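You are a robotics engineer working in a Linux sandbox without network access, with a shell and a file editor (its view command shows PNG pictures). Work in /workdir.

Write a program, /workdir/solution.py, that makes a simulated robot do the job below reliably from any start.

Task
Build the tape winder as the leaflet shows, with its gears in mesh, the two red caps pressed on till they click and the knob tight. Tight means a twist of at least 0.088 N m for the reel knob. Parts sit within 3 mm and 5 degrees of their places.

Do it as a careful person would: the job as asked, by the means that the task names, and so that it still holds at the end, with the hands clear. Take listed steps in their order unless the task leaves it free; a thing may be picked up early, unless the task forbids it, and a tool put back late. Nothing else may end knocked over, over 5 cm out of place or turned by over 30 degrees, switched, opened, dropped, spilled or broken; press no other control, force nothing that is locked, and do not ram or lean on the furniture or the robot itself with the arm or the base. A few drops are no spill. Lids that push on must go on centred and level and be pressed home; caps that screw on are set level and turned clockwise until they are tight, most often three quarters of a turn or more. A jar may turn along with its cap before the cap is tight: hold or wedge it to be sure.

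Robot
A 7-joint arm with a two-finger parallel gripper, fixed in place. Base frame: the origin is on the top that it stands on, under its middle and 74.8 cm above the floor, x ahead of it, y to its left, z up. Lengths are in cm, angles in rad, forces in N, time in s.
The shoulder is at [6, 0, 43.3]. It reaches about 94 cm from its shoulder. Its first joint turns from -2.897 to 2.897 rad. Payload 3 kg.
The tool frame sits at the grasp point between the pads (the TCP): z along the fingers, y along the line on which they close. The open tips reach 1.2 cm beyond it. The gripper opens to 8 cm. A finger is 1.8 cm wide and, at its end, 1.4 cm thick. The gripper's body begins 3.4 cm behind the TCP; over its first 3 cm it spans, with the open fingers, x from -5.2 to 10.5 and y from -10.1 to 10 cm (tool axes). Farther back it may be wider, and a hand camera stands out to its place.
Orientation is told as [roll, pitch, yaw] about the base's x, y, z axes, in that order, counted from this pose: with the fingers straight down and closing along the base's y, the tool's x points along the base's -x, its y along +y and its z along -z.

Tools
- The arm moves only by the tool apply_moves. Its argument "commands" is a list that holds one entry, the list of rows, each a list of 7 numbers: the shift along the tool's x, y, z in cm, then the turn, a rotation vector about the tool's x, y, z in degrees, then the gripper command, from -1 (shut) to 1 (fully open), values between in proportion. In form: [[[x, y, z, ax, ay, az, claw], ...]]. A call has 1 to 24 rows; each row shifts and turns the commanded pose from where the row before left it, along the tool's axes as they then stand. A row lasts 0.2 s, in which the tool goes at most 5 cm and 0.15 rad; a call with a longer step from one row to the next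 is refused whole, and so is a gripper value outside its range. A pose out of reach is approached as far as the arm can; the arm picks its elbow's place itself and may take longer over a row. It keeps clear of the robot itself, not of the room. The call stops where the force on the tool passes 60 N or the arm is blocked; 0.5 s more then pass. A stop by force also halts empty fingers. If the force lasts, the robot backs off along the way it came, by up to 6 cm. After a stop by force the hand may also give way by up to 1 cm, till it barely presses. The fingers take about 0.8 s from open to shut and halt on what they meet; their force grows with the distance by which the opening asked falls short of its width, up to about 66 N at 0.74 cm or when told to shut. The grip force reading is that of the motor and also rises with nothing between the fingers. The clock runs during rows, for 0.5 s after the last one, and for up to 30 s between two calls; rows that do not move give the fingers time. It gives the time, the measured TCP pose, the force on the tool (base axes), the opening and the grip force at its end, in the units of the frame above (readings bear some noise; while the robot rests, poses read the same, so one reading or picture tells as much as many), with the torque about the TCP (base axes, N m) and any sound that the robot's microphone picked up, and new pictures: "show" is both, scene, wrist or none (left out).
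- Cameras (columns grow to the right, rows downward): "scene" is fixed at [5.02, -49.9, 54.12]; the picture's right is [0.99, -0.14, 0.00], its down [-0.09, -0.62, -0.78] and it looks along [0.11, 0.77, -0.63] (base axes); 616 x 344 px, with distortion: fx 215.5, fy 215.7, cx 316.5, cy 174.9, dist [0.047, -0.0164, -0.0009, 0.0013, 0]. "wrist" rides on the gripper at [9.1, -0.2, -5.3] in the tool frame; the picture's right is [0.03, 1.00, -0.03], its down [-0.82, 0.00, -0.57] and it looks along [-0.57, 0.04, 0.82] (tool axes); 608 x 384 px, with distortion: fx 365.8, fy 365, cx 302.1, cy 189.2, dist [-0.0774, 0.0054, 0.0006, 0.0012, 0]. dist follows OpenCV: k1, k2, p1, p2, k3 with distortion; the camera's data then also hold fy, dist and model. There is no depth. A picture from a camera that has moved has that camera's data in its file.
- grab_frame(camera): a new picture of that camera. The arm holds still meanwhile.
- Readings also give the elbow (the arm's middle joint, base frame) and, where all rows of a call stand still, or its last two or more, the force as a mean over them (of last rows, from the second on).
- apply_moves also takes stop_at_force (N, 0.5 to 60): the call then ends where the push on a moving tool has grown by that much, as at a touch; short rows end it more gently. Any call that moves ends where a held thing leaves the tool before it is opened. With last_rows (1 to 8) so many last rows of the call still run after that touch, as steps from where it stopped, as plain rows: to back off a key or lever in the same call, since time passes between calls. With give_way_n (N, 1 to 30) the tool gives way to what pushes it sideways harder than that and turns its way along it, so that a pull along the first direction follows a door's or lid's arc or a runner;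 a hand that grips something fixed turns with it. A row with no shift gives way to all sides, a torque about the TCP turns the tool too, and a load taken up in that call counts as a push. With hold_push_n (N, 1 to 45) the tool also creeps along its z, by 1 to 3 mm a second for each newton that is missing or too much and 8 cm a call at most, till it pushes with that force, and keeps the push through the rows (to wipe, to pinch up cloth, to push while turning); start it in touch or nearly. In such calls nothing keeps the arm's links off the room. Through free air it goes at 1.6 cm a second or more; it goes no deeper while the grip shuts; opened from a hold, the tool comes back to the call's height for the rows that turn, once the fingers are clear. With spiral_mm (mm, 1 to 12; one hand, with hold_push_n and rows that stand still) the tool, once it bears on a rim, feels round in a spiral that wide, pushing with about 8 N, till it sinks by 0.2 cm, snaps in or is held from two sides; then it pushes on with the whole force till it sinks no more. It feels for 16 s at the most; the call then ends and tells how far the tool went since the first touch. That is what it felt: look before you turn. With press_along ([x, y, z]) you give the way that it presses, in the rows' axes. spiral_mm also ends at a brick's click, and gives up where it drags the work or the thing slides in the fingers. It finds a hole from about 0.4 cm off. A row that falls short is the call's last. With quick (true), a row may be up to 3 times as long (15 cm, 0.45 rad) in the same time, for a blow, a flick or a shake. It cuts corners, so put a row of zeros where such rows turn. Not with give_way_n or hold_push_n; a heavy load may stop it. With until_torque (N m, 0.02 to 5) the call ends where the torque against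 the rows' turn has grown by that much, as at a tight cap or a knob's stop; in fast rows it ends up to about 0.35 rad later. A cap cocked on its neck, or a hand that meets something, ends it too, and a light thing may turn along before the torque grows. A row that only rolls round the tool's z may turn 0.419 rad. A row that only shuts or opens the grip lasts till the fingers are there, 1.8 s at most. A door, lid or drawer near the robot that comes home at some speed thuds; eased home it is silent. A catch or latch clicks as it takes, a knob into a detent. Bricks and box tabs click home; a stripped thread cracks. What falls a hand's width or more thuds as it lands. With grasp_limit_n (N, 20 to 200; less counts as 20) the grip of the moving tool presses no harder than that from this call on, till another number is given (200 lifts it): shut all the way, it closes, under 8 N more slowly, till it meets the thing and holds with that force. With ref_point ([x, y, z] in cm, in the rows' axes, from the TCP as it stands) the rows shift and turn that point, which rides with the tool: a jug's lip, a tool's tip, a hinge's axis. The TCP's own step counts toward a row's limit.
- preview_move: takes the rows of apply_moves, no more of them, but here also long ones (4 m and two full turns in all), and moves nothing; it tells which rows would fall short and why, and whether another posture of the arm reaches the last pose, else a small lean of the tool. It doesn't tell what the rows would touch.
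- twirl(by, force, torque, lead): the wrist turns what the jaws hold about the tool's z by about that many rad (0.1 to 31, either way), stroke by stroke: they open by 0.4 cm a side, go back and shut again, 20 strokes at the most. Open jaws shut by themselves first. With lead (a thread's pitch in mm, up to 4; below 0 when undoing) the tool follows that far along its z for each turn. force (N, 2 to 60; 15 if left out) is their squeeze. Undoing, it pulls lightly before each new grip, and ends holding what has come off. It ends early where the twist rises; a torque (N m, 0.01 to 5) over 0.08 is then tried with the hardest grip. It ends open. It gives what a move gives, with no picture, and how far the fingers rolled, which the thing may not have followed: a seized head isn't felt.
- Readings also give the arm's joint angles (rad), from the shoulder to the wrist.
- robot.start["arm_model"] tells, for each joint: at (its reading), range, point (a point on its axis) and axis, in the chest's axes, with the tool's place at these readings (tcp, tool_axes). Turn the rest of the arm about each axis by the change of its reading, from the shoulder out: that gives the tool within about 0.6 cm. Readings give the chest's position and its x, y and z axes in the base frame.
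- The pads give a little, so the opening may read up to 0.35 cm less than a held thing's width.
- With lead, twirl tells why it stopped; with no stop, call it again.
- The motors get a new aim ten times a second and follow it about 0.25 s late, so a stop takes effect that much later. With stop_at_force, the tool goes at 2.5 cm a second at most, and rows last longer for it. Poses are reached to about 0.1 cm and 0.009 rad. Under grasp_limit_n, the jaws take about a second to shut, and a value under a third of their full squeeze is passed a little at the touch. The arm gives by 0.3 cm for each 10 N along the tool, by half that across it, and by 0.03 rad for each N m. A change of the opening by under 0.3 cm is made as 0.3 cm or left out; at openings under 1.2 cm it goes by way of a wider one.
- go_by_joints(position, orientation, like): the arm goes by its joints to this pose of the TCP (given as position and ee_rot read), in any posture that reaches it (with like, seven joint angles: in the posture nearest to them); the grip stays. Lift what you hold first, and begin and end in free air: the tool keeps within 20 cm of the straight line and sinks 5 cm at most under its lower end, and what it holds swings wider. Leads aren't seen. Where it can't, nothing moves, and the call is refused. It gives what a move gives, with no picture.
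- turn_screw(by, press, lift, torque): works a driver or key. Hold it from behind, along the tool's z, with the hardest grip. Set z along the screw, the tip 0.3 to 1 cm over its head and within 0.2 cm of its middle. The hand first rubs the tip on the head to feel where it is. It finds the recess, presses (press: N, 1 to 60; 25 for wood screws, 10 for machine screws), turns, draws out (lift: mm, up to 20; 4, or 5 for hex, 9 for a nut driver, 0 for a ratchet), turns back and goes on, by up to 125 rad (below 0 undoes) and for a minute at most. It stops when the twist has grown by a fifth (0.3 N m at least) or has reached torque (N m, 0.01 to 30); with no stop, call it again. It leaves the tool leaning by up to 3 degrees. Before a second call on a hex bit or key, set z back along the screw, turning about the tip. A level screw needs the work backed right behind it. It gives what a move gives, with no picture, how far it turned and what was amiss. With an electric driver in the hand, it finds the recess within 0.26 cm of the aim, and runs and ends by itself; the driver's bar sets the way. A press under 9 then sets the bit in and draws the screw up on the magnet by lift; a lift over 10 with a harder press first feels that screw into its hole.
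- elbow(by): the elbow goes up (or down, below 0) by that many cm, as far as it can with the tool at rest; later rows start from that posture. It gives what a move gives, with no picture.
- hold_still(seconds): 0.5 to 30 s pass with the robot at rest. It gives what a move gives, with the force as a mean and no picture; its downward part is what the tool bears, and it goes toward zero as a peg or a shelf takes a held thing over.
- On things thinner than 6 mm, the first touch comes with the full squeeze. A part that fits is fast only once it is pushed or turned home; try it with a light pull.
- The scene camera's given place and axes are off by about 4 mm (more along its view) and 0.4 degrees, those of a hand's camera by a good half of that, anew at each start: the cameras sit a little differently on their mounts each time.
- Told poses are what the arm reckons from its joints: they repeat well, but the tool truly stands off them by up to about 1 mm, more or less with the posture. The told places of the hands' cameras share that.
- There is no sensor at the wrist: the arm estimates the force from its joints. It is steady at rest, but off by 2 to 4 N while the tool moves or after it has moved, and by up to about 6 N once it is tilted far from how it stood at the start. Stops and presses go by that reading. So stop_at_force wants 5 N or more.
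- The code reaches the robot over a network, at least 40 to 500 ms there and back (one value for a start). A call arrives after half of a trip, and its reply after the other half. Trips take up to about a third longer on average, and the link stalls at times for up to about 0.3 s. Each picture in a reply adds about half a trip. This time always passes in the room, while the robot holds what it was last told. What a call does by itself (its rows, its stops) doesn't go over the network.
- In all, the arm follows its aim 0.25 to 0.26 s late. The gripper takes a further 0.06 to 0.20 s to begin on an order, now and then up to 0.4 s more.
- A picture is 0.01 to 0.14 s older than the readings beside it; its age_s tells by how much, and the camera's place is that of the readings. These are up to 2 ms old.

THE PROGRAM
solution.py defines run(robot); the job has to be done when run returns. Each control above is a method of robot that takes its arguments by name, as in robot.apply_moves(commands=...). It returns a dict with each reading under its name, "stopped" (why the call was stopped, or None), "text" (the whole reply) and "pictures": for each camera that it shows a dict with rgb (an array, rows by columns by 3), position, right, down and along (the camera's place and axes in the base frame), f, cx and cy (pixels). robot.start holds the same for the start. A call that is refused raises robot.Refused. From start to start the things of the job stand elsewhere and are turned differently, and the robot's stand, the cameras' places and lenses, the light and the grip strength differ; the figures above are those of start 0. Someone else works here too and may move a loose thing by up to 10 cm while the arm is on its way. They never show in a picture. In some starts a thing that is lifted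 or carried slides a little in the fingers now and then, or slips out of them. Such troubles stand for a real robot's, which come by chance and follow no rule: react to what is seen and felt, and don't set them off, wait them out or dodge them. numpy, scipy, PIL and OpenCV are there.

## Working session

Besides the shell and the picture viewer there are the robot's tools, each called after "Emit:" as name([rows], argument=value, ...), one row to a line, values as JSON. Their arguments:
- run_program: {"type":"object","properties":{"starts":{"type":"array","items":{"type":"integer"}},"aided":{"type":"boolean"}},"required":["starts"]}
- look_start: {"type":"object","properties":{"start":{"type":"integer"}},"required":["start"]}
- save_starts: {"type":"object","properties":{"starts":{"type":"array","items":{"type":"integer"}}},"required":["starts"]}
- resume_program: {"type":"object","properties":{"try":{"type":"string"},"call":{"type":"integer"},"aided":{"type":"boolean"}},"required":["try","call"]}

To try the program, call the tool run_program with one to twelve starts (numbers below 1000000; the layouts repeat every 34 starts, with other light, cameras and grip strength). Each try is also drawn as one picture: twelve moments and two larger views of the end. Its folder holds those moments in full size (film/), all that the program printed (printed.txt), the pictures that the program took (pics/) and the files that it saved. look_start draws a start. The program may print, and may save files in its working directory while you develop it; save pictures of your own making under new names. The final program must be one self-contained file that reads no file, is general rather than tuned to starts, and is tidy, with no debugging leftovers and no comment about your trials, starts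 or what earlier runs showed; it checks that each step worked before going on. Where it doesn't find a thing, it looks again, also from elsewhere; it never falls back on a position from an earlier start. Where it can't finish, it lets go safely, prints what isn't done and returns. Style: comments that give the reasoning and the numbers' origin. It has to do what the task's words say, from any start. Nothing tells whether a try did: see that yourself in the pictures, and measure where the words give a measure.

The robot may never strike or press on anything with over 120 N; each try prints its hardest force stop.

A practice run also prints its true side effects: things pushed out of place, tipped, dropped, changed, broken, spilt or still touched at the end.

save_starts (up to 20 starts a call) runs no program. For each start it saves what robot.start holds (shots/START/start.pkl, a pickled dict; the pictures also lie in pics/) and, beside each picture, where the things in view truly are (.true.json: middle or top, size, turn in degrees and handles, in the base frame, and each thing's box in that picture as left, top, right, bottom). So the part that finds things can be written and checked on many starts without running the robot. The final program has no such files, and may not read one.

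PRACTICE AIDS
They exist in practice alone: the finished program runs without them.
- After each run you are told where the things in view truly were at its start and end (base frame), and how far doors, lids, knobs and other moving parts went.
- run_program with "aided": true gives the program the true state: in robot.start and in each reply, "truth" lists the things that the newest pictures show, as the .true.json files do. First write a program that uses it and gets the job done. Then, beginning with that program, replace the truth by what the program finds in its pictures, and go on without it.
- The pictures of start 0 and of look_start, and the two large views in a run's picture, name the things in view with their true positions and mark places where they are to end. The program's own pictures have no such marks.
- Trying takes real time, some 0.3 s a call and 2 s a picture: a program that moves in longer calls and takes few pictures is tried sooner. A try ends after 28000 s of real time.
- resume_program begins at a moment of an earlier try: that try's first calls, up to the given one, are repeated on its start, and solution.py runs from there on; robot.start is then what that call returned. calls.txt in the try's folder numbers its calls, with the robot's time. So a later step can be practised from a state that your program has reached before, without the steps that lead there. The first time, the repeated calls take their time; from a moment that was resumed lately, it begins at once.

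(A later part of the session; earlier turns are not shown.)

```bash
cd /workdir && ls && wc -l src/*.py && cat src/h_job.py
```

```text
dev
pics
runs
shots
solution.py
src
start0
  132 src/a_geometry.py
  300 src/b_shapes.py
  101 src/c_fit.py
  156 src/d_find.py
  140 src/e_arm.py
  227 src/f_room.py
  183 src/g_parts.py
  502 src/h_job.py
 1741 total
# ---------------------------------------------------------------------------------------------
# The job
# ---------------------------------------------------------------------------------------------

TOUCH = 7           # N; the force reading is off by up to 4 N while the arm moves
GRIP = 40           # N; ample for these light, solid parts
TWIST = 0.2         # N m; the task's 0.088, and 0.1 by which the reading strays
OVERVIEW = ((0, 2), (-17, 2), (-17, -12), (2, -12), (21, -12), (21, 2))     # in the base's frame
# Till they are fastened, the caps stop so far short on their snap bead and the knob on its thread.
SHORT = {CAP: 0.42, KNOB: 1.1}
PITCHES = (0, 0.2, -0.2, 0.4, -0.35, 0.6, 0.8)      # beyond these the camera or the block meets the bench


@dataclass
class Grasp:
    tool: Pose
    width: float
    detour: float       # how far it is from the grasp for mounting; 0 for that one
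    opening: float = 0
    before: Pose = None     # from where the fingers go in along their length
    joints: np.ndarray = None


def grasps(kind, part):
    """Yields the grasps on a part: the fingers along its axis, or pitched as the hand can be."""
    for number, grip in enumerate(kind.grips):
        for bearing in np.radians(grip.flats) if grip.flats else np.radians(range(0, 360, 15)) - part.pose.yaw:
            up = Z @ part.pose.R @ tool_axes(0, 0, bearing - np.pi / 2)
            plumb = np.arctan2(up[0], -up[2])       # the fingers' pitch when they lie along the axis
            if abs(up[1]) > (0.45 if part.pose.tilt < 0.6 else 0.14):
                continue
            for lean in [0] * int(abs(plumb) < 0.8) + [wrap(pitch - plumb) for pitch in PITCHES]:
                height = grip.tips * part.scale + max(TIP * np.cos(lean) + 0.9 * abs(np.sin(lean)), -0.3)
                tool = Pose(tool_axes(0, lean, bearing - np.pi / 2), [*np.multiply(grip.at, part.scale), height])
                yield Grasp(part.pose @ tool, grip.width * part.scale, abs(lean) + 0.4 * number)


class Builder:
    def __init__(self, robot):
        self.robot, self.arm = robot, Arm(robot)
        self.room = self.finder = None
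        self.surveys = 0
        self.chosen, self.failed = None, []     # tool poses: of the newest grasp, and of those that came to nothing

    # Getting to know the bench

    def find_base(self):
        """Finds the base, calibrates the hand camera on it and measures what is round it."""
        arm = self.arm
        room = self.room = Room(arm, Thing(BASE, spot_base(View(self.robot.start["pictures"]["scene"])), 1.0))
        _, back, height = room.bench.into(arm.pose.p)
        if back > 0:        # out from between the leaflet and the shelves
            arm.glide(Pose(arm.aim.R, room.bench.out([0, -2, height])))
        for _ in range(3):
            views = self.overview()
            for spin, slant in ((150, 0.5), (90, 0.8), (60, 0.2), (0, 0.6), (-20, 0.1), (-80, 0.5)):
                views.append(room.look_at(room.bench.out(3 * Z), 21, room.bench.yaw + np.radians(spin), slant, 2))
            base = calibrate(room.base, views)
            log("base", base.pose.p, np.degrees(base.pose.yaw), base.scale, support(base, views))  #DBG
            if support(base, views) > CONVINCING:
                break
            arm.mount = Pose()
            room.base = room.base.at(spot_base(views[0], room.bench.yaw, board_share=0.2))
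            room.bench = room.base.pose
        else:
            raise Trouble("the winder's base is nowhere to be seen")
        room.base, room.bench = base, Pose(turn(Z * base.pose.yaw), base.pose.p)
        room.board, board_colour = measure_board(views, room.bench)
        clarity, *leaflet = measure_leaflet(views, room.bench)
        if clarity > 0.15:
            room.leaflet, room.leaflet_width = leaflet
        log("leaflet", clarity, leaflet[0].p, leaflet[1])  #DBG
        self.finder = Finder(room, board_colour)
        self.finder.take_stock(views)

    def survey(self):
        """Looks over the whole bench again."""
        views = self.overview()
        self.measure_base(views)
        self.finder.take_stock(views)

    def overview(self):
        """Pictures of the whole bench, from somewhat other places each time."""
        room = self.room
        swung, farther = ((0, 0), (-0.7, 3), (0.5, 6))[self.surveys % 3]
        self.surveys += 1
        self.arm.jaws(8)
        return [room.look_at(room.bench.out([u, v, 0]), 30 + farther, room.bench.yaw + np.pi / 2 + swung, 0.35, 3)
                for u, v in OVERVIEW]

    def side_look(self):
        """A picture from about above the fingers' place. The hand is only shifted, not turned: what
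        is measured from such a pair of pictures holds for the camera wherever that truly sits."""
        here, room = self.arm.aim, self.room
        ahead = unit(np.cross(here.R[:, 1], Z))
        room.go_to_first([here.shifted(x * ahead + y * np.cross(Z, ahead) + rise * Z)
                          for x, y in ((4.5, 0), (3.5, 3.5), (3.5, -3.5), (0, 5), (0, -5), (-4, 0)) for rise in (0, 2, 4, 6)])
        return self.arm.look()

    # Taking a part

    def choose_grasp(self, kind, part, liked):
        """The clear grasp that is most like the tool axes `liked`. One from which the part can go
        straight on to its spindle comes first."""
        room, ranked = self.room, []
        for width, options in itertools.groupby(grasps(kind, part), lambda grasp: grasp.width):
            options = list(options)
            for spare in (1.4, 0.6):
                # Where the fingertips would meet the floor, the part is taken nearer to their ends.
                tips = box_points(finger_boxes(width + spare), 0.6)
                lifts = [max(0, 0.13 - (q[:, 2] - room.floor_under(q)).min())
                         for q in (grasp.tool.out(tips) for grasp in options)]
                tools = [grasp.tool.shifted(Z * lift) for grasp, lift in zip(options, lifts)]
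                gaps = room.hand_gaps(tools, width + spare, target=part).T
                for grasp, tool, lift, (fingers, _, body) in zip(options, tools, lifts, gaps):
                    own = box_gaps(tool.into(part.cloud), finger_boxes(width + 0.5)).min()
                    if fingers > 0.1 and body > 0.3 and own > 0 and lift < 0.45:
                        detour = grasp.detour + lift * (lift > 0.2)
                        cost = (20 * detour + 4 * bool(detour) + 10 * lift + tool.angle_to(Pose(liked))
                                - spare - 3 * min(fingers, 0.6) - 2 * min(body, 1.6)
                                + 3 * sum(norm(tool.p - old.p) < 1 and tool.angle_to(old) < 0.3 for old in self.failed))
                        ranked.append((cost, Grasp(tool, width, detour, width + spare)))
        ranked = [grasp for _, grasp in sorted(ranked, key=lambda t: t[0])]
        for k, joints in room.reachable([grasp.tool for grasp in ranked]):
            tool = ranked[k].tool
            before = tool @ Pose(p=Z * (tool.into(part.cloud)[:, 2].min() - TIP - 1.0))
            way = [tool, *(before.toward(room.raised(before, 5.5), share) for share in (0, 0.5, 1))]
            postures, reached = self.arm.linkage.postures(way, near=joints)
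            fingers, _, body = room.hand_gaps(way, ranked[k].opening, target=part)
            if reached.all() and min(*fingers, *body, body[-1] - 1, *room.arm_gaps(postures) - 0.5) > 0.1:
                self.chosen = tool
                return replace(ranked[k], before=before, joints=joints)
        raise Trouble("the fingers can't get at it")

    def approach(self, step):
        """Goes over a loose part for the step and measures it. Gives the part and a grasp on it."""
        arm, room, kind = self.arm, self.room, step.kind
        if all(known is not kind for known, _ in room.loose):
            self.survey()
        parts = [thing for known, thing in room.loose if known is kind]
        if not parts:
            raise Trouble("it is nowhere to be seen")
        part = min(parts, key=lambda thing: norm(thing.middle - room.base.middle))
        number, outward = room.loose.index((kind, part)), part.middle - SHOULDER
        grasp = self.choose_grasp(kind, part, tool_axes(0, 0, np.arctan2(outward[1], outward[0]) + 0.3))
        for _ in range(3):
            arm.jaws(grasp.opening)
            if not room.travel(room.raised(grasp.before, 5.5), grasp.joints):
                raise Trouble("there is no free way to it")
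            views = [arm.look(), self.side_look()]
            expected = part
            rating, part = self.finder.measure(step, views, expected)
            log("  close", rating, part.middle, part.middle - expected.middle, np.degrees(part.pose.tilt), "detour", grasp.detour); show(views, [part], room.winder)  #DBG
            if rating < (FAIR if norm(part.middle - expected.middle) < 0.3 else CONVINCING):
                raise Trouble("it no longer lies where it was seen")
            room.loose[number] = kind, part
            grasp = self.choose_grasp(kind, part, arm.aim.R)
            if grasp.tool.angle_to(arm.aim) < 0.3:
                break
        return part, grasp

    def take(self, kind, part, grasp):
        """Shuts the fingers on the part."""
        arm, room = self.arm, self.room
        back = -grasp.tool.R[:, 2]
        arm.jaws(grasp.opening)
        if not (room.travel(grasp.before, grasp.joints)
                and arm.ease(grasp.tool.shifted(0.5 * back), 2, stop_at_force=TOUCH)):
            raise Trouble("the fingers didn't get down round it")
        if not arm.ease(grasp.tool, 1, stop_at_force=TOUCH):
            arm.glide(arm.aim.shifted(0.1 * back))
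        if kind is COIL:
            self.close_gently(grasp.width)
        else:
            arm.jaws(0, grasp_limit_n=GRIP)
        log("  grip", grasp.tool.into(arm.pose.p), arm.opening - grasp.width, arm.reply["gripper_force"])  #DBG
        if abs(arm.opening + 0.05 - grasp.width) > 0.35 or not arm.grips:
            raise Trouble("the fingers didn't close on it")
        room.loose.remove((kind, part))
        middle = arm.pose.into(grasp.tool.p)
        room.held = part.at((arm.pose.inv() @ part.pose).shifted(-Y * middle[1]))     # the pads centre it

    def close_gently(self, width):
        """Closes the fingers till they first bear: the coil is soft, and a millimetre more warps it.
        The jaws make no small moves, so each try is a fresh one."""
        arm = self.arm
        for first in (0.1, 0.05, 0.04, 0.03):
            for opening in width + np.arange(first, -0.25, -0.025):
                arm.jaws(width + 0.6, grasp_limit_n=200)
                arm.jaws(opening)
                log("  gently", opening - width, arm.opening - width, arm.reply["gripper_force"])  #DBG
                if arm.opening < width - 0.1:
                    break
                if arm.grips:
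                    return

    def put_down(self, kind):
        """Stands the held part on a free spot of the board, where it is easy to take. If the hand
        can't pitch so far, the part is let go as near to upright as it gets, and tips the rest."""
        arm, room = self.arm, self.room
        spots = room.bench.out(grid(np.arange(-24, 25, 2), np.arange(-14, 4, 2), 0)).reshape(-1, 3)
        cloud = np.vstack([thing.cloud for thing in room.things])
        free = norm((spots[:, None] - cloud)[..., :2]).min(1) * (room.floor_gaps(spots + Z) > 0.9)
        merit = (np.minimum(free, 7) - 0.03 * norm(spots - arm.pose.p)
                 - 0.3 * np.maximum(abs(norm((spots - SHOULDER)[:, :2]) - 50) - 14, 0))
        upright = np.arctan2(room.held.pose.R[0, 2], -room.held.pose.R[2, 2])
        points, poses = np.vstack([room.held.cloud, box_points(finger_boxes(arm.opening), 3)]), []
        for pitch in dict.fromkeys(np.clip(upright, -0.5 * limit, limit) for limit in (1.0, 0.85, 0.7, 0.5, 0)):
            choice = [Pose(R, spot - R @ room.held.middle * [1, 1, 0] + Z * (0.5 - (points @ R[2]).min()))
                      for spot in spots[np.argsort(-merit)[:12:2]]
                      for R in (tool_axes(0, pitch, yaw) for yaw in np.radians(range(0, 360, 20)))]
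            roomy = room.hand_gaps(choice, arm.opening)[2] > 0.9
            poses += sorted(itertools.compress(choice, roomy), key=arm.aim.angle_to)
        room.go_to_first(poses, 0.4)
        arm.glide(arm.aim.shifted(-0.6 * Z), 0.7, stop_at_force=TOUCH)
        part = self.let_go()
        log("  put down", part.middle, np.degrees(part.pose.tilt))  #DBG
        if part.pose.tilt < 0.7:
            part = part.around(part.middle, turn(Z * part.pose.yaw))
        room.loose.append((kind, part.at(part.pose.shifted(Z * (room.bench.p[2] - part.cloud[:, 2].min())))))

    def let_go(self):
        """Opens the fingers a little and lifts them off. Gives the part as it was left."""
        arm, room = self.arm, self.room
        part = room.held and room.held.at(arm.pose @ room.held.pose)
        arm.jaws(arm.opening + 0.9)
        room.held = None
        arm.glide(arm.aim @ Pose(p=-2.5 * Z), 6)
        return part

    # Putting it on

    def seat(self, step):
        """Where the step's part is to be. Keyed parts and the idler go by how the gears stand."""
        base, spin = self.room.base, 0.0
        gears = [wrap(self.room.mounted[gear].pose.yaw - base.pose.yaw, np.pi / 2)
                 for gear in STEPS[:2] if gear in self.room.mounted]
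        if step.kind is IDLER:
            # A gap has to face each neighbour's tooth, and turns against it by the ratio of their teeth.
            spin = (np.pi - np.angle(np.exp(20j * gears[0]) + np.exp(12j * gears[1]))) / 12
        elif step.kind in (CRANK, LOWER_FLANGE):
            spin = gears[step.kind is LOWER_FLANGE]
        return Pose(turn(Z * (base.pose.yaw + spin)), base.place([*step.pin, step.seat]))

    def is_home(self, step, part):
        """Whether the part is down on its spindle. The crank droops by 5 degrees till it has its cap.
        A knob that may be on its thread counts as home, for if it were lifted the base would come along."""
        x, y, z = self.seat(step).into(part.pose.p)
        play = 2 if step.kind is KNOB else 1
        return np.hypot(x, y) < 0.3 * play and -0.3 * play < z < SHORT.get(step.kind, 0.3) and part.pose.tilt < 0.13 * play

    def go_over(self, step):
        """Carries the part over its spindle. Gives by how much it is spun against its seat, which a
        part that looks the same again may be."""
        arm, room, kind = self.arm, self.room, step.kind
        seat, grip = self.seat(step), room.held.pose.inv()
        spins = np.radians(np.arange(0, 360, kind.period or 15))
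        if not kind.period:
            spins = spins - np.arctan2(-grip.R[0, 1], grip.R[1, 1])
        spins = [Pose(turn(Z * spin)) for spin in spins]
        tools = [seat @ spin @ grip for spin in spins]
        fingers, _, body = room.hand_gaps(tools, arm.opening + 0.9)
        # Across the row of spindles the hand has the most room.
        liked = Pose(tool_axes(0, 0, room.base.pose.yaw + 0.05))
        costs = [liked.angle_to(tool) for tool in tools] - 8 * np.minimum(fingers, 0.5) - 8 * np.minimum(body, 0.2)
        order = [k for k in np.argsort(costs) if fingers[k] > -0.1 and body[k] > -0.3]
        log("  mount gaps", fingers[costs.argmin()], body[costs.argmin()], liked.angle_to(tools[costs.argmin()]))  #DBG
        rise = (PIN_TOPS[step.pin] - step.seat) * room.base.scale + 1.2
        for k, joints in room.reachable([tools[k] for k in order]):
            if room.travel(tools[order[k]].shifted(rise * Z), joints):
                return spins[order[k]]
        raise Trouble("it can't be brought to its spindle as it is held")

    def measure_held(self, view):
        """Finds how the part now sits between the fingers. It may have slid down or swung on the pads."""
        room, tool = self.room, view.tool
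        expected, found = room.held.at(tool @ room.held.pose), []
        for down, swung in itertools.product((0, 0.35, 0.7), (0, 0.2, -0.2)):
            guess = room.held.at(tool @ Pose(turn(Y * swung), Z * down) @ room.held.pose)
            part = fit(guess, [view], (0.06, 0.1, 0.1, 0.005, 0.05, 0.05), (9,) + COARSE_TO_FINE, axes=tool.R)
            found.append((support(part, [view]) - 0.03 * bool(down or swung), part))
        rating, part = max(found, key=lambda t: t[0])
        log("  held", rating, (part.middle - expected.middle) @ tool.R, np.degrees(turn_vector(part.pose.R @ expected.pose.R.T) @ tool.R), view.opening)  #DBG
        if rating < FAIR:
            raise Trouble("it has shifted too far between the fingers")
        room.held = part.at(tool.inv() @ part.pose)

    def measure_base(self, views):
        """Brings up to date where the base stands, as the camera sees it with the hand turned as it
        is, and how the gears are turned. The base is light, and a part that goes on can nudge it."""
        room = self.room
        last = Pose(turn(Z * room.base.pose.yaw), [*room.base.pose.p[:2], room.bench.p[2]])

        def guesses():
            yield last, (5,) + FINE
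            for shift in (0 * Z, *ring(0.6, 0)[::4, :3]):
                yield last.shifted(shift), FAR_TO_FINE[2:]
            yield spot_base(views[0], last.yaw, board_share=0), FAR_TO_FINE

        found = []
        for pose, reaches in guesses():
            room.move_base(pose)
            base = fit(room.base, views, (0.3, 0.3, 0.06, 0.002, 0.002, 0.02), reaches, room.mounted.values())
            room.move_base(base.pose)
            found.append((support(base, views, room.mounted.values()), base.pose))
            if found[-1][0] > CONVINCING:
                break
        rating, pose = max(found, key=lambda t: t[0])
        log("  base", rating, len(found), pose.p - last.p, np.degrees(turn_vector(pose.R @ last.R.T)))  #DBG
        if rating < FAIR:
            room.move_base(last)
            raise Trouble("the base isn't where it stood")
        room.move_base(pose)
        for step in STEPS[:2]:
            if step in room.mounted:
                gear = room.mounted[step]
                others = [thing for thing in room.winder if thing is not gear]
                gear = gear.at(Pose(turn(Z * gear.pose.yaw), self.seat(step).p))
                room.mounted[step] = fit(gear, views, (0.03, 0.03, 0.03, 0.005, 0.005, 0.1), others=others)
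                log("  gear", np.degrees(wrap(room.mounted[step].pose.yaw - pose.yaw, np.pi / 2)), support(room.mounted[step], views, others))  #DBG

    def lower(self, step, goal):
        """Lowers the held part till its foot is at the goal. Where it catches on the way it is
        stirred, at first by little: once the spindle is in its bore, it drags the base along."""
        arm, room = self.arm, self.room
        tool = goal @ room.held.pose.inv()
        tip = (PIN_TOPS[step.pin] - step.seat) * room.base.scale
        arm.glide(tool.shifted(Z * (tip + 0.8)), 1, stop_at_force=TOUCH)
        for rise in (0.5, 0.2):
            arm.ease(tool.shifted(Z * (tip + rise)), 0.75, stop_at_force=TOUCH)
        log("  over", arm.pose.p - tool.p - Z * tip)  #DBG
        arm.ease(tool.shifted(-0.2 * Z), 0.75, stop_at_force=TOUCH)
        if step.kind is KNOB:       # on its thread it stands hardly lower than on the spindle's tip
            arm.stir(0.15, 0, TOUCH)
            log("  down", arm.pose.p - tool.p, arm.reply["wrist_force"], arm.opening, arm.reply["gripper_force"])  #DBG
            return
        for radius in (0.12, 0.2, 0.28, 0.36, 0):
            log("  down", arm.pose.p - tool.p, arm.reply["wrist_force"], arm.opening, arm.reply["gripper_force"])  #DBG
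            if arm.pose.p[2] - tool.p[2] < SHORT.get(step.kind, 0.3):
                return
            if radius and arm.opening > 0.6:
                arm.stir(radius, 0.14 * bool(step.kind.period), TOUCH)
        if not arm.glide(Pose(arm.aim.R, tool.p + Z * (tip + 1.2)), 2, stop_at_force=2 * TOUCH):
            self.let_go()       # it is jammed
        raise Trouble("it doesn't go down on its spindle")

    def press_cap(self, goal):
        """Presses on the cap with the shut fingertips till it clicks."""
        arm = self.arm
        top = goal.p + Z * (CAP.shape.height * self.room.base.scale + TIP)
        arm.jaws(0)
        arm.ease(Pose(arm.aim.R, top + 0.8 * Z), 3)
        arm.ease(Pose(arm.aim.R, top - 0.3 * Z), 0.75, stop_at_force=TOUCH)
        # The arm yields 3 mm for each 10 N, and a push fit takes 42 N at the most.
        for _ in range(9):
            log("  press", arm.pose.p - top, arm.reply["wrist_force"], arm.sounds.split())  #DBG
            if "snap" in arm.sounds or abs(arm.reply["wrist_force"][2]) > 49:
                break
            arm.glide(arm.aim.shifted(-0.2 * Z), 0.5)
        arm.glide(Pose(arm.aim.R, top + 2 * Z), 4)
        if "snap" not in arm.sounds:
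            raise Trouble("it didn't click")

    def screw_down(self):
        """Runs the held knob down its thread, which takes 35 rad at a pitch of 1 mm, and tightens it."""
        arm, room = self.arm, self.room
        foot, room.held = arm.pose.out(room.held.pose.p), None
        arm.jaws(arm.opening + 1.2)
        # The hand turns about its own axis, so that has to be the spindle's.
        arm.ease(Pose(tool_axes(0, 0, np.arctan2(-arm.aim.R[0, 1], arm.aim.R[1, 1])), foot + Z * TIP), 1)
        upright, wrist = arm.aim.R, arm.joints[6]
        for _ in range(7):
            arm.note(self.robot.twirl(by=9.5, force=20, torque=0.07, lead=1.0))
            arm.aim = arm.pose
            log("  twirl", arm.pose.p - foot - Z * TIP, np.degrees(arm.pose.tilt), arm.reply["fingers rolled"], arm.reply["stopped"])  #DBG
            if arm.opening < 0.6:
                raise Trouble("it has come off its thread")
            bears = arm.reply["stopped"]
            arm.roll(wrist - arm.joints[6])
            arm.glide(Pose(upright, arm.aim.p))
            if bears and self.tighten():
                return
        raise Trouble("it doesn't get tight")

    def tighten(self):
        """Turns the knob a little on and tells whether it is tight. The pads slip at 0.4 N m, so the
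        thread is safe, and the push keeps the light base from turning along. A new grip can turn the
        knob back by a degree or two, which is all its tightness, so this has to be the last one."""
        arm = self.arm
        opening, twists = arm.opening, [0]
        arm.jaws(0, grasp_limit_n=GRIP)
        while len(twists) < 6 and min(twists[-2:]) < TWIST:
            arm.roll(0.08, 0.012, hold_push_n=12)
            twists.append(-arm.pose.R[:, 2] @ arm.reply["wrist_torque"])
            log("  tighten", twists[-1], arm.reply["wrist_force"], arm.opening, arm.reply["gripper_force"])  #DBG
        arm.glide(arm.aim @ Pose(p=-0.02 * Z))
        arm.jaws(opening)
        return min(twists[-2:]) > TWIST

    def check(self, step, goal):
        """Sees that the part sits on its seat, and notes it as mounted."""
        room = self.room
        views = [self.arm.look(), self.side_look()]
        room.mounted[step] = Thing(step.kind.shape, goal, room.base.scale)
        try:
            self.measure_base(views)
        finally:
            part = room.mounted.pop(step)
        fits = [fit(part.at(part.pose @ Pose(turn(Z * spin))), views, (0.05, 0.05, 0.3, 0.05, 0.05, 0.1),
                    others=room.winder) for spin in (0, 0.13, -0.13)]
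        rating, part = max(((support(part, views, room.winder), part) for part in fits), key=lambda t: t[0])
        log("  check", rating, self.seat(step).into(part.pose.p), np.degrees(part.pose.tilt)); show(views, [part], room.winder)  #DBG
        if rating > CONVINCING and self.is_home(step, part):
            room.mounted[step] = part
        elif step.kind in SHORT:        # its click or its twist has shown that it is fast
            room.mounted[step] = part.at(self.seat(step))
        else:
            raise Trouble("it doesn't sit on its seat")

    def put_on(self, step):
        """Brings the held part down on its spindle and gives its pose there."""
        arm, room = self.arm, self.room
        spin = self.go_over(step)
        above, posture = arm.aim, arm.joints
        views = [self.side_look()]
        if not room.travel(above, posture):
            raise Trouble("there is no free way to its spindle")
        views.append(arm.look())
        self.measure_held(views[1])
        for view in views:
            view.held = room.held.at(view.tool @ room.held.pose)
        self.measure_base(views)
        show(views[:1], [room.base], room.winder); show(views[1:], [room.base, views[1].held], room.winder)  #DBG
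        goal = self.seat(step) @ spin
        self.lower(step, goal)
        return goal

    def mount(self, step):
        """Does one step of the leaflet. Its part may lie anywhere, even on its seat already."""
        room, kind = self.room, step.kind
        for _ in range(5):
            part, grasp = self.approach(step)
            self.take(kind, part, grasp)
            if self.is_home(step, part):
                break
            self.arm.glide(grasp.before, 6)
            if not grasp.detour:
                break
            self.put_down(kind)
        else:
            raise Trouble("it can't be stood up")
        goal = part.pose if self.is_home(step, part) else self.put_on(step)
        if kind is KNOB:
            self.screw_down()
        self.let_go()
        if kind is CAP:
            self.press_cap(goal)
        self.check(step, goal)

    def free_hand(self, kind):
        """Gets the hand empty and clear, wherever it is."""
        arm, room = self.arm, self.room
        if room.held and arm.opening > 0.6:
            try:
                self.put_down(kind)
                return
            except Trouble:     # then it is set down right here
                arm.glide(arm.aim.shifted(-Z * (arm.aim.p[2] - room.bench.p[2]) * arm.grips), 2, stop_at_force=TOUCH)
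        self.let_go()

    def do(self, step):
        """Does the step, with a fresh look at the whole bench after each mishap. Tells whether it is done."""
        self.arm.sounds, self.failed = "", []
        for attempt in range(9):
            log(step.kind.name); checkpoint(self)  #DBG
            try:
                if attempt:
                    self.survey()
                self.mount(step)
                return True
            except Trouble as trouble:
                print(f"{step.kind.name}: {trouble}")
                log("TROUBLE", trouble, self.arm.opening)  #DBG
                self.failed += [self.chosen] if self.chosen else []
                self.free_hand(step.kind)
        return False

    def build(self):
        """Gives the steps that are left undone."""
        try:
            self.find_base()
        except Trouble as trouble:
            print(trouble)
            return STEPS
        undone = list(itertools.dropwhile(self.do, STEPS))
        self.arm.glide(self.room.raised(self.arm.aim, 18))
        return undone


def run(robot):
    undone = Builder(robot).build()
    print("Not mounted: " + ", ".join(step.kind.name for step in undone) if undone else "The winder is built.")
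```

```bash
cd /workdir && cat src/e_arm.py src/f_room.py
```

```text
# ---------------------------------------------------------------------------------------------
# The arm
# ---------------------------------------------------------------------------------------------

SHOULDER = np.array([6, 0, 43.3])


class Trouble(Exception):
    """A step didn't work out; the text says how."""


class Linkage:
    """The arm's kinematics as the robot tells them, for many postures at once."""

    def __init__(self, start):
        model = start["arm_model"]
        chest = Pose(np.transpose(start["chest axes"]), start["chest position"])
        self.at, self.range = np.array(model["at"]), np.array(model["range"])
        self.points, self.axes = chest.out(model["point"]), unit(np.array(model["axis"]) @ chest.R.T)
        self.tool = Pose(tool_axes(*start["ee_rot"]), start["position"])

    def forward(self, joints):
        """Points on the joints' axes, these axes, and the tool's axes and place."""
        R, p = np.tile(np.eye(3), (len(joints), 1, 1)), np.zeros((len(joints), 3))
        points, axes = [], []
        for point, axis, angle in zip(self.points, self.axes, (joints - self.at).T):
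            points.append(R @ point + p)
            axes.append(R @ axis)
            R = R @ turn(np.outer(angle, axis))
            p = points[-1] - R @ point
        return np.stack(points, 1), np.stack(axes, 1), R @ self.tool.R, R @ self.tool.p + p

    def postures(self, poses, swivel=0.0, near=None):
        """Joint angles for the poses, and which poses they reach. The spare freedom is spent on
        staying `near` a posture, or else on keeping the forearm untwisted and the third joint at
        `swivel` (above 0 the elbow leans to the right)."""
        goal_R, goal_p = np.array([q.R for q in poses]), np.array([q.p for q in poses])
        low, high = self.range[:, 0] + 0.04, self.range[:, 1] - 0.04
        low[3] = 0.5        # the elbow is straight at 0.47
        liked = np.array([0, 0.5, swivel, 2.2, 0, 0.4, 0]) if near is None else near
        liking = np.array([0, 0, 0.3, 0, 0.05, 0, 0])
        joints = np.tile(liked, (len(poses), 1))
        if near is None:
            bearing = np.arctan2(goal_p[:, 1] - SHOULDER[1], goal_p[:, 0] - SHOULDER[0])
            yaw, roll = np.arctan2(-goal_R[:, 0, 1], goal_R[:, 1, 1]), self.range[6].mean()
            joints[:, 0], joints[:, 6] = bearing - swivel, roll + wrap(bearing - yaw - roll)
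        for _ in range(45):
            points, axes, R, p = self.forward(joints)
            # A radian weighs as much as 30 cm.
            error = np.c_[goal_p - p, 30 * turn_vector(goal_R @ R.transpose(0, 2, 1))]
            slopes = np.concatenate([np.cross(axes, p[:, None] - points), 30 * axes], 2)
            pull = (slopes @ error[..., None])[..., 0] + liking * (liked - joints)
            damping = np.ones_like(joints) * (0.3 + 4 * norm(error)[:, None]) + liking
            for _ in range(2):      # the second time with the joints held that press on their limits
                matrix = slopes @ slopes.transpose(0, 2, 1) + damping[..., None] * np.eye(7)
                step = np.linalg.solve(matrix, pull[..., None])[..., 0]
                damping = damping + 1e7 * ((joints <= low) & (step < 0) | (joints >= high) & (step > 0))
            joints = np.clip(joints + step / np.maximum(1, abs(step).max(1) / 0.4)[:, None], low, high)
        return joints, norm(error) < 0.06


class Arm:
    """Moves the tool and keeps the newest readings."""

    def __init__(self, robot):
        self.robot, self.linkage, self.mount = robot, Linkage(robot.start), Pose()
        self.claw, self.sounds = 1.0, ""
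        self.note(robot.start)
        self.aim = self.pose        # the commanded pose, from which rows count
        self.camera = self.pose.inv() @ View(robot.start["pictures"]["wrist"]).told

    def note(self, reply):
        self.pose = Pose(tool_axes(*reply["ee_rot"]), reply["position"])
        self.joints, self.opening = np.array(reply["joint angles"]), reply["gripper_width"]
        self.sounds += " " + str(reply.get("heard", ""))
        self.reply = reply

    @property
    def grips(self):
        """Whether the pads bear on something. Idle, the motor reads up to 0.2 N; the thinnest grip is 1.3 cm."""
        return self.reply["gripper_force"] > 0.7 and self.opening > 0.6

    def look(self):
        picture = self.robot.grab_frame(camera="wrist")["pictures"]["wrist"]
        return View(picture, self.mount, self.pose, self.opening)

    @property
    def false_alarm(self):
        """Whether the robot stopped for a lost part while the fingers are only set to a width. So
        lightly held, a part is taken for lost when it merely gives."""
        return "left the tool" in str(self.reply["stopped"]) and self.claw > -1

    def glide(self, goal, speed=12.0, **options):
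        """Goes straight to the goal at about so many cm a second. Tells whether nothing stopped it."""
        count = int(max(norm(goal.p - self.aim.p) / (0.2 * speed), self.aim.angle_to(goal) / 0.12) + 0.999)
        return (self.follow([self.aim.toward(goal, (k + 1) / count) for k in range(count)], **options)
                or self.false_alarm and self.glide(goal, speed, **options))

    def follow(self, poses, **options):
        """Goes through the poses, one a row. Tells whether nothing stopped it."""
        rows = []
        for pose in poses:
            step, self.aim = self.aim.inv() @ pose, pose
            rows.append(np.r_[step.p, np.degrees(turn_vector(step.R)), self.claw].tolist())
        for first in range(0, len(rows), 24):
            self.note(self.robot.apply_moves(commands=[rows[first:first + 24]], **options))
            if self.reply["stopped"] or "out of reach" in self.reply["text"]:
                self.aim = self.pose
                return False
        if "hold_push_n" in options:        # the push has moved the aim along the tool
            self.aim = self.aim @ Pose(p=Z * self.aim.into(self.pose.p)[2])
        return True

    def stir(self, radius, twist, push):
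        """Circles out to the radius and back, twisting to and fro, while it pushes along the tool."""
        self.follow([self.aim @ Pose(turn(Z * twist * np.sin(2 * a)), turn(Z * 5 * a) @ X * radius * np.sin(a))
                     for a in np.linspace(0, np.pi, 25)[1:]], hold_push_n=push)

    def ease(self, goal, speed, **options):
        """Glides to the goal and makes up for how far the arm now stands off its aim. That comes
        from friction, so it holds only while the arm goes on in the same direction."""
        return self.glide(goal @ self.pose.inv() @ self.aim, speed, **options)

    def roll(self, angle, stride=0.3, **options):
        """Turns about the tool's z by so much a row; above zero that is clockwise from above."""
        angles = np.linspace(0, angle, int(abs(angle) / stride) + 2)[1:]
        return self.follow([self.aim @ Pose(turn(Z * a)) for a in angles], **options)

    def swing(self, goal, joints):
        """Goes by the joints to the goal in the given posture. Tells whether nothing stopped it."""
        angles = Rotation.from_matrix(goal.R @ FINGERS_DOWN).as_euler("xyz")
        self.note(self.robot.go_by_joints(position=goal.p.tolist(), orientation=angles.tolist(), like=joints.tolist()))
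        self.aim = self.pose if self.reply["stopped"] else goal
        return not self.reply["stopped"] or self.false_alarm and self.swing(goal, joints)

    def jaws(self, opening, **options):
        self.claw = float(np.clip(opening / 4 - 1, -1, 1))
        self.note(self.robot.apply_moves(commands=[[[0, 0, 0, 0, 0, 0, self.claw]] * 2], **options))


# ---------------------------------------------------------------------------------------------
# Keeping clear of things
# ---------------------------------------------------------------------------------------------

# The hand's body in the tool's frame: 20 cm long, slimmer toward the fingers, with a block on its back.
HAND_BOXES = np.array([[[-2.2, -10.3, -5.4], [2.2, 10.3, -3.4]], [[-3.2, -10.4, -12.6], [3.2, 10.4, -5.4]],
                       [[-5.3, -3.0, -9.0], [-2.2, 3.0, -3.9]]])
# The robot's own mounting plate, the turntable under it, the arm's foot and the mast, in its frame.
STAND_BOXES = np.array([[[-20, -13.3, 7], [14.8, 24, 10.2]], [[-12, -12, -1], [12, 12, 7]],
                        [[-10, -7.5, 10], [13, 7.5, 24]], [[-19, 12, 10], [-12, 19, 100]]])
# In the base's frame, with some cm to spare: the wall shelves over the back of the bench, and the
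# bench beyond the board's far end, where other things lie.
FURNITURE_BOXES = np.array([[[-90, 15, 58], [90, 60, 130]], [[39.5, -25, -1], [80, 25, 5.5]]])
LEAFLET_LEAN = 0.55             # it leans back so far on its prop
SWIVELS = (0.15, 0.7, -0.4)     # the elbow is best a little on the side away from the shelves


def box_gaps(points, boxes):
    """Distance from each point to the nearest of the boxes; below zero inside one."""
    nearest = np.full(points.shape[:-1], np.inf)
    for low, high in boxes:
        beyond = np.maximum(low - points, points - high)
        nearest = np.minimum(nearest, norm(np.maximum(beyond, 0)) + np.minimum(beyond.max(-1), 0))
    return nearest


def box_points(boxes, spacing):
    grids = [np.meshgrid(*[np.linspace(a, b, int((b - a) / spacing) + 2) for a, b in zip(*box)]) for box in boxes]
    return np.vstack([np.reshape(grid, (3, -1)).T for grid in grids])


class Room:
    """What is known to stand round the arm."""

    def __init__(self, arm, base):
        self.arm, self.base = arm, base
        self.bench = base.pose      # the frame of the bench's fittings: where the base first stood
        # Until they are measured, the board is taken to be everywhere and the leaflet to run along
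        # all of its back edge.
        self.board = np.array([[-60, -40, -BOARD_THICKNESS], [60, 40, 0]], float)
        self.leaflet, self.leaflet_width = Pose(p=(0, 11, -BOARD_THICKNESS)), 76.0
        self.loose = []         # (kind, thing) of the parts that lie about
        self.mounted = {}       # step: thing
        self.held = None        # the thing between the fingers, in the tool's frame
        x, y, z = arm.camera.p
        self.body = np.vstack([HAND_BOXES, [[[x - 1.6, y - 2.4, z - 3.0], [x + 2.4, y + 2.4, z + 1.0]],
                                            [[2, y - 1.5, z - 5.0], [x, y + 1.5, z - 0.3]]]])

    @property
    def winder(self):
        return [self.base, *self.mounted.values()]

    @property
    def things(self):
        return self.winder + [thing for _, thing in self.loose]

    @property
    def floors(self):
        """The bench, the board and the base's plate, each as a frame and a box in it."""
        return [(self.bench, np.array([[-90, -30, -9], [90, 60, -BOARD_THICKNESS]])), (self.bench, self.board),
                (self.base.pose, np.array([[-10, -4.5, 0], [10, 4.5, PLATE_TOP]]) * self.base.scale)]

    def move_base(self, pose):
        """Notes where the base now stands, with all that is on it."""
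        move = pose @ self.base.pose.inv()
        self.base = self.base.at(pose)
        self.mounted = {step: thing.at(move @ thing.pose) for step, thing in self.mounted.items()}

    def floor_gaps(self, points):
        return np.min([box_gaps(frame.into(points), [box]) for frame, box in self.floors], 0)

    def floor_under(self, points):
        """The height of what lies under the points."""
        heights = self.bench.p[2] - BOARD_THICKNESS
        for frame, box in self.floors:
            over = box_gaps(frame.into(points)[..., :2], [box[:, :2]]) < 0
            heights = np.where(over, self.bench.p[2] + box[1, 2], heights)
        return heights

    def wall_gaps(self, points):
        """Distance of points from the furniture, the leaflet and the robot's stand."""
        local = self.bench.into(points)
        x, y, z = np.moveaxis(self.leaflet.into(local), -1, 0)
        leaflet = np.max([abs(x) - self.leaflet_width / 2, z - 29,
                          z * np.sin(LEAFLET_LEAN) - y * np.cos(LEAFLET_LEAN)], 0)
        return np.min([box_gaps(local, FURNITURE_BOXES), box_gaps(points, STAND_BOXES), leaflet], 0)

    def hand_gaps(self, poses, opening, held=None, target=None):
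        """For each tool pose: how far the fingers and what they hold stay from all things but their
        target, how far from the floors, and how far the rest of the hand stays from anything."""
        R, p = np.array([q.R for q in poses]), np.array([q.p for q in poses])

        def gaps(boxes, points, things):
            cloud = np.vstack([thing.cloud for thing in things])
            cloud = cloud[norm(cloud[:, None] - p).min(1) < norm(points).max() + 2]
            points = points @ R.transpose(0, 2, 1) + p[:, None]
            return (np.c_[box_gaps((cloud - p[:, None]) @ R, boxes), self.wall_gaps(points)].min(1),
                    self.floor_gaps(points).min(1))

        fingers = finger_boxes(opening)
        points, body = box_points(fingers, 0.6), box_points(self.body, 2.5)
        if held:
            fingers = np.vstack([fingers, [[held.cloud.min(0), held.cloud.max(0)]]])
            points = np.vstack([points, held.cloud[::3]])
        # Round the shoulder the arm itself is a post of 12 cm radius.
        around = body @ R.transpose(0, 2, 1) + p[:, None] - SHOULDER
        trunk = norm(around - around[..., 2:].clip(-18, 3) * Z).min(1) - 12
        return np.array([*gaps(fingers, points, [thing for thing in self.things if thing is not target]),
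                         np.min([*gaps(self.body, body, self.things), trunk], 0)])

    def arm_gaps(self, joints):
        """For each posture, how far the links stay from everything. They are taken as balls."""
        points, axes, R, p = self.arm.linkage.forward(joints)
        elbow, wrist, back = points[:, 3], points[:, 4], -R[:, :, 2]
        balls = [(p + 15 * back, 5), (p + 21 * back, 5), (p + 26 * back, 4.5), (wrist, 6),
                 ((2 * wrist + elbow) / 3, 7), ((wrist + 2 * elbow) / 3, 8), (points[:, 2], 7),
                 (elbow + 5 * axes[:, 3], 7), (elbow - 5 * axes[:, 3], 7)]
        middles, radii = np.stack([b[0] for b in balls], 1), np.array([b[1] for b in balls])
        return (np.minimum(self.wall_gaps(middles), self.floor_gaps(middles) - 2) - radii).min(1)

    def reachable(self, poses, margin=1):
        """Yields the number and the clearest posture of each pose that has one, in their order. For
        a pose near by the arm keeps its posture, and with it its small errors."""
        arm = self.arm
        for first in range(0, len(poses), 40):
            kept, reached = arm.linkage.postures(poses[first:first + 40], near=arm.joints)
            postures, merits = [kept], [8 * (reached & (abs(kept - arm.joints).max(1) < 0.6) & (self.arm_gaps(kept) > margin + 1))]
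            for swivel in SWIVELS:
                joints, reached = arm.linkage.postures(poses[first:first + 40], swivel)
                postures.append(joints)
                merits.append(np.minimum(self.arm_gaps(joints), 7) * reached)     # more is no better
            for k, best in enumerate(np.argmax(merits, 0)):
                if merits[best][k] > margin:
                    yield first + k, postures[best][k]

    def outline(self):
        """The outermost points of the hand and of what it holds, in the tool's frame."""
        corners = box_points(np.vstack([finger_boxes(self.arm.opening), self.body]), 30)
        return np.vstack([corners, self.held.cloud]) if self.held else corners

    def raised(self, pose, height):
        """The pose, lifted till nothing hangs lower than that over the board."""
        return pose.shifted(Z * max(0, self.bench.p[2] + height - pose.out(self.outline())[:, 2].min()))

    def swing_is_clear(self, start, end):
        """Whether the straight way between two postures is free. Parts can be moved unseen, so it
        also has to pass over the tallest of them (4.4 cm), wherever that may stand."""
        joints = np.linspace(start, end, int(abs(end - start).max() / 0.04) + 3)
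        _, _, R, p = self.arm.linkage.forward(joints)
        lowest = (self.outline() @ R[:, 2].T + p[:, 2]).min() - self.bench.p[2]
        links = self.arm_gaps(joints)
        if lowest < 4.9 or links.min() < min(0.5, links[0], links[-1]) - 0.5:
            return False
        hand = np.min(self.hand_gaps([Pose(*q) for q in zip(R, p)], self.arm.opening, self.held), 0)
        return hand.min() > np.clip(hand[0] - 0.1, 0.3, 0.9)

    def way_up(self, pose, joints, height, drifts):
        """A pose at that height to which the hand can rise, and its posture, or nothing. Where it is
        cramped it also has to drift toward the middle of its reach, or away from the leaflet."""
        outward = (pose.p - SHOULDER) * [1, 1, 0]
        for drift, toward in itertools.product(drifts, (unit(outward) * np.sign(50 - norm(outward)), -self.bench.R[:, 1])):
            top = self.raised(pose, height).shifted(drift * toward)
            way = [pose.toward(top, share) for share in np.linspace(0, 1, 5 + drift)]
            postures, reached = self.arm.linkage.postures(way, near=joints)
            fingers, _, body = self.hand_gaps(way, self.arm.opening, self.held)
            gaps = np.array([body, self.arm_gaps(postures), fingers if drift else body])
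            if reached[1:].all() and (gaps.min(1) > np.minimum(0.3, gaps[:, 0] - 0.1)).all() and gaps[2, 0] * drift >= 0:
                return top, postures[-1]
        return None, None

    def hop(self, goal, joints):
        """Goes up and over to above the goal, as low as is clear: a part that slips then doesn't
        fall far. Tells whether there is such a way."""
        arm = self.arm
        for drifts, height in itertools.product(((0, 3, 6, 9), (9, 6, 0)), (5.5, 7.5, 10, 13, 18)):
            here, start = self.way_up(arm.aim, arm.joints, height, drifts)
            there, end = self.way_up(self.raised(goal, 5.5), joints, height, drifts)
            if here and there and self.swing_is_clear(start, end):
                short = abs(end - start).max() < 0.3        # then the straight line is the same way
                try:
                    if arm.glide(here) and (arm.glide(there) if short else arm.swing(there, end)):
                        return True
                except arm.robot.Refused:       # close to its own stand the robot plans no ways
                    continue
                raise Trouble("it slipped out of the fingers" if self.held and not arm.grips
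                              else "the arm was stopped on its way")
        return False

    def travel(self, goal, joints):
        """Goes to the goal, if need be by way of the free air before the base. Tells whether there
        is a way."""
        arm = self.arm
        if not self.hop(goal, joints):
            midway = [Pose(tool_axes(0, 0, self.base.pose.yaw + spin), self.bench.out([0, -12, 20]))
                      for spin in (0.8, 0)]
            if not any(self.hop(midway[k], q) and self.hop(goal, joints) for k, q in self.reachable(midway)):
                return False
        if not (arm.glide(self.raised(goal, 5.5)) and arm.glide(goal, 2.5, stop_at_force=10)):
            arm.glide(arm.aim.shifted(2 * Z))
            raise Trouble("the hand met something on its way down")
        return True

    def go_to_first(self, poses, margin=1.2):
        """Goes to the first of the poses that is clear and in reach."""
        gaps = np.min(self.hand_gaps(poses, self.arm.opening, self.held), 0)
        clear = np.flatnonzero(gaps > margin)
        for elbow_room in (3.5, 1):
            for k, joints in itertools.islice(self.reachable([poses[k] for k in clear], elbow_room), 0, 12, 4):
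                if self.travel(poses[clear[k]], joints):
                    return
        raise Trouble("the hand can't get there")

    def look_at(self, target, distance, yaw, slant, margin=1.5):
        """A picture of the target from about that far, looking toward `yaw` and `slant` off the
        vertical, or from as near to that as the room allows."""
        camera = self.arm.camera
        ahead = np.arccos(camera.R[2, 2])       # the camera's slant when the fingers point down
        changes = sorted(itertools.product(np.radians(range(-180, 180, 20)), (0, -0.25, 0.25, -0.5, 0.5), (0, 4, 9)),
                         key=lambda c: abs(c[0]) + 2 * abs(c[1]) + c[2] / 8)
        poses = []
        for swung, slanted, farther in changes:
            R = tool_axes(0, ahead - slant - slanted, yaw + swung)
            poses.append(Pose(R, target - R @ camera.out([0, 0, distance + farther])))
        self.go_to_first(poses, margin)
        return self.arm.look()
```

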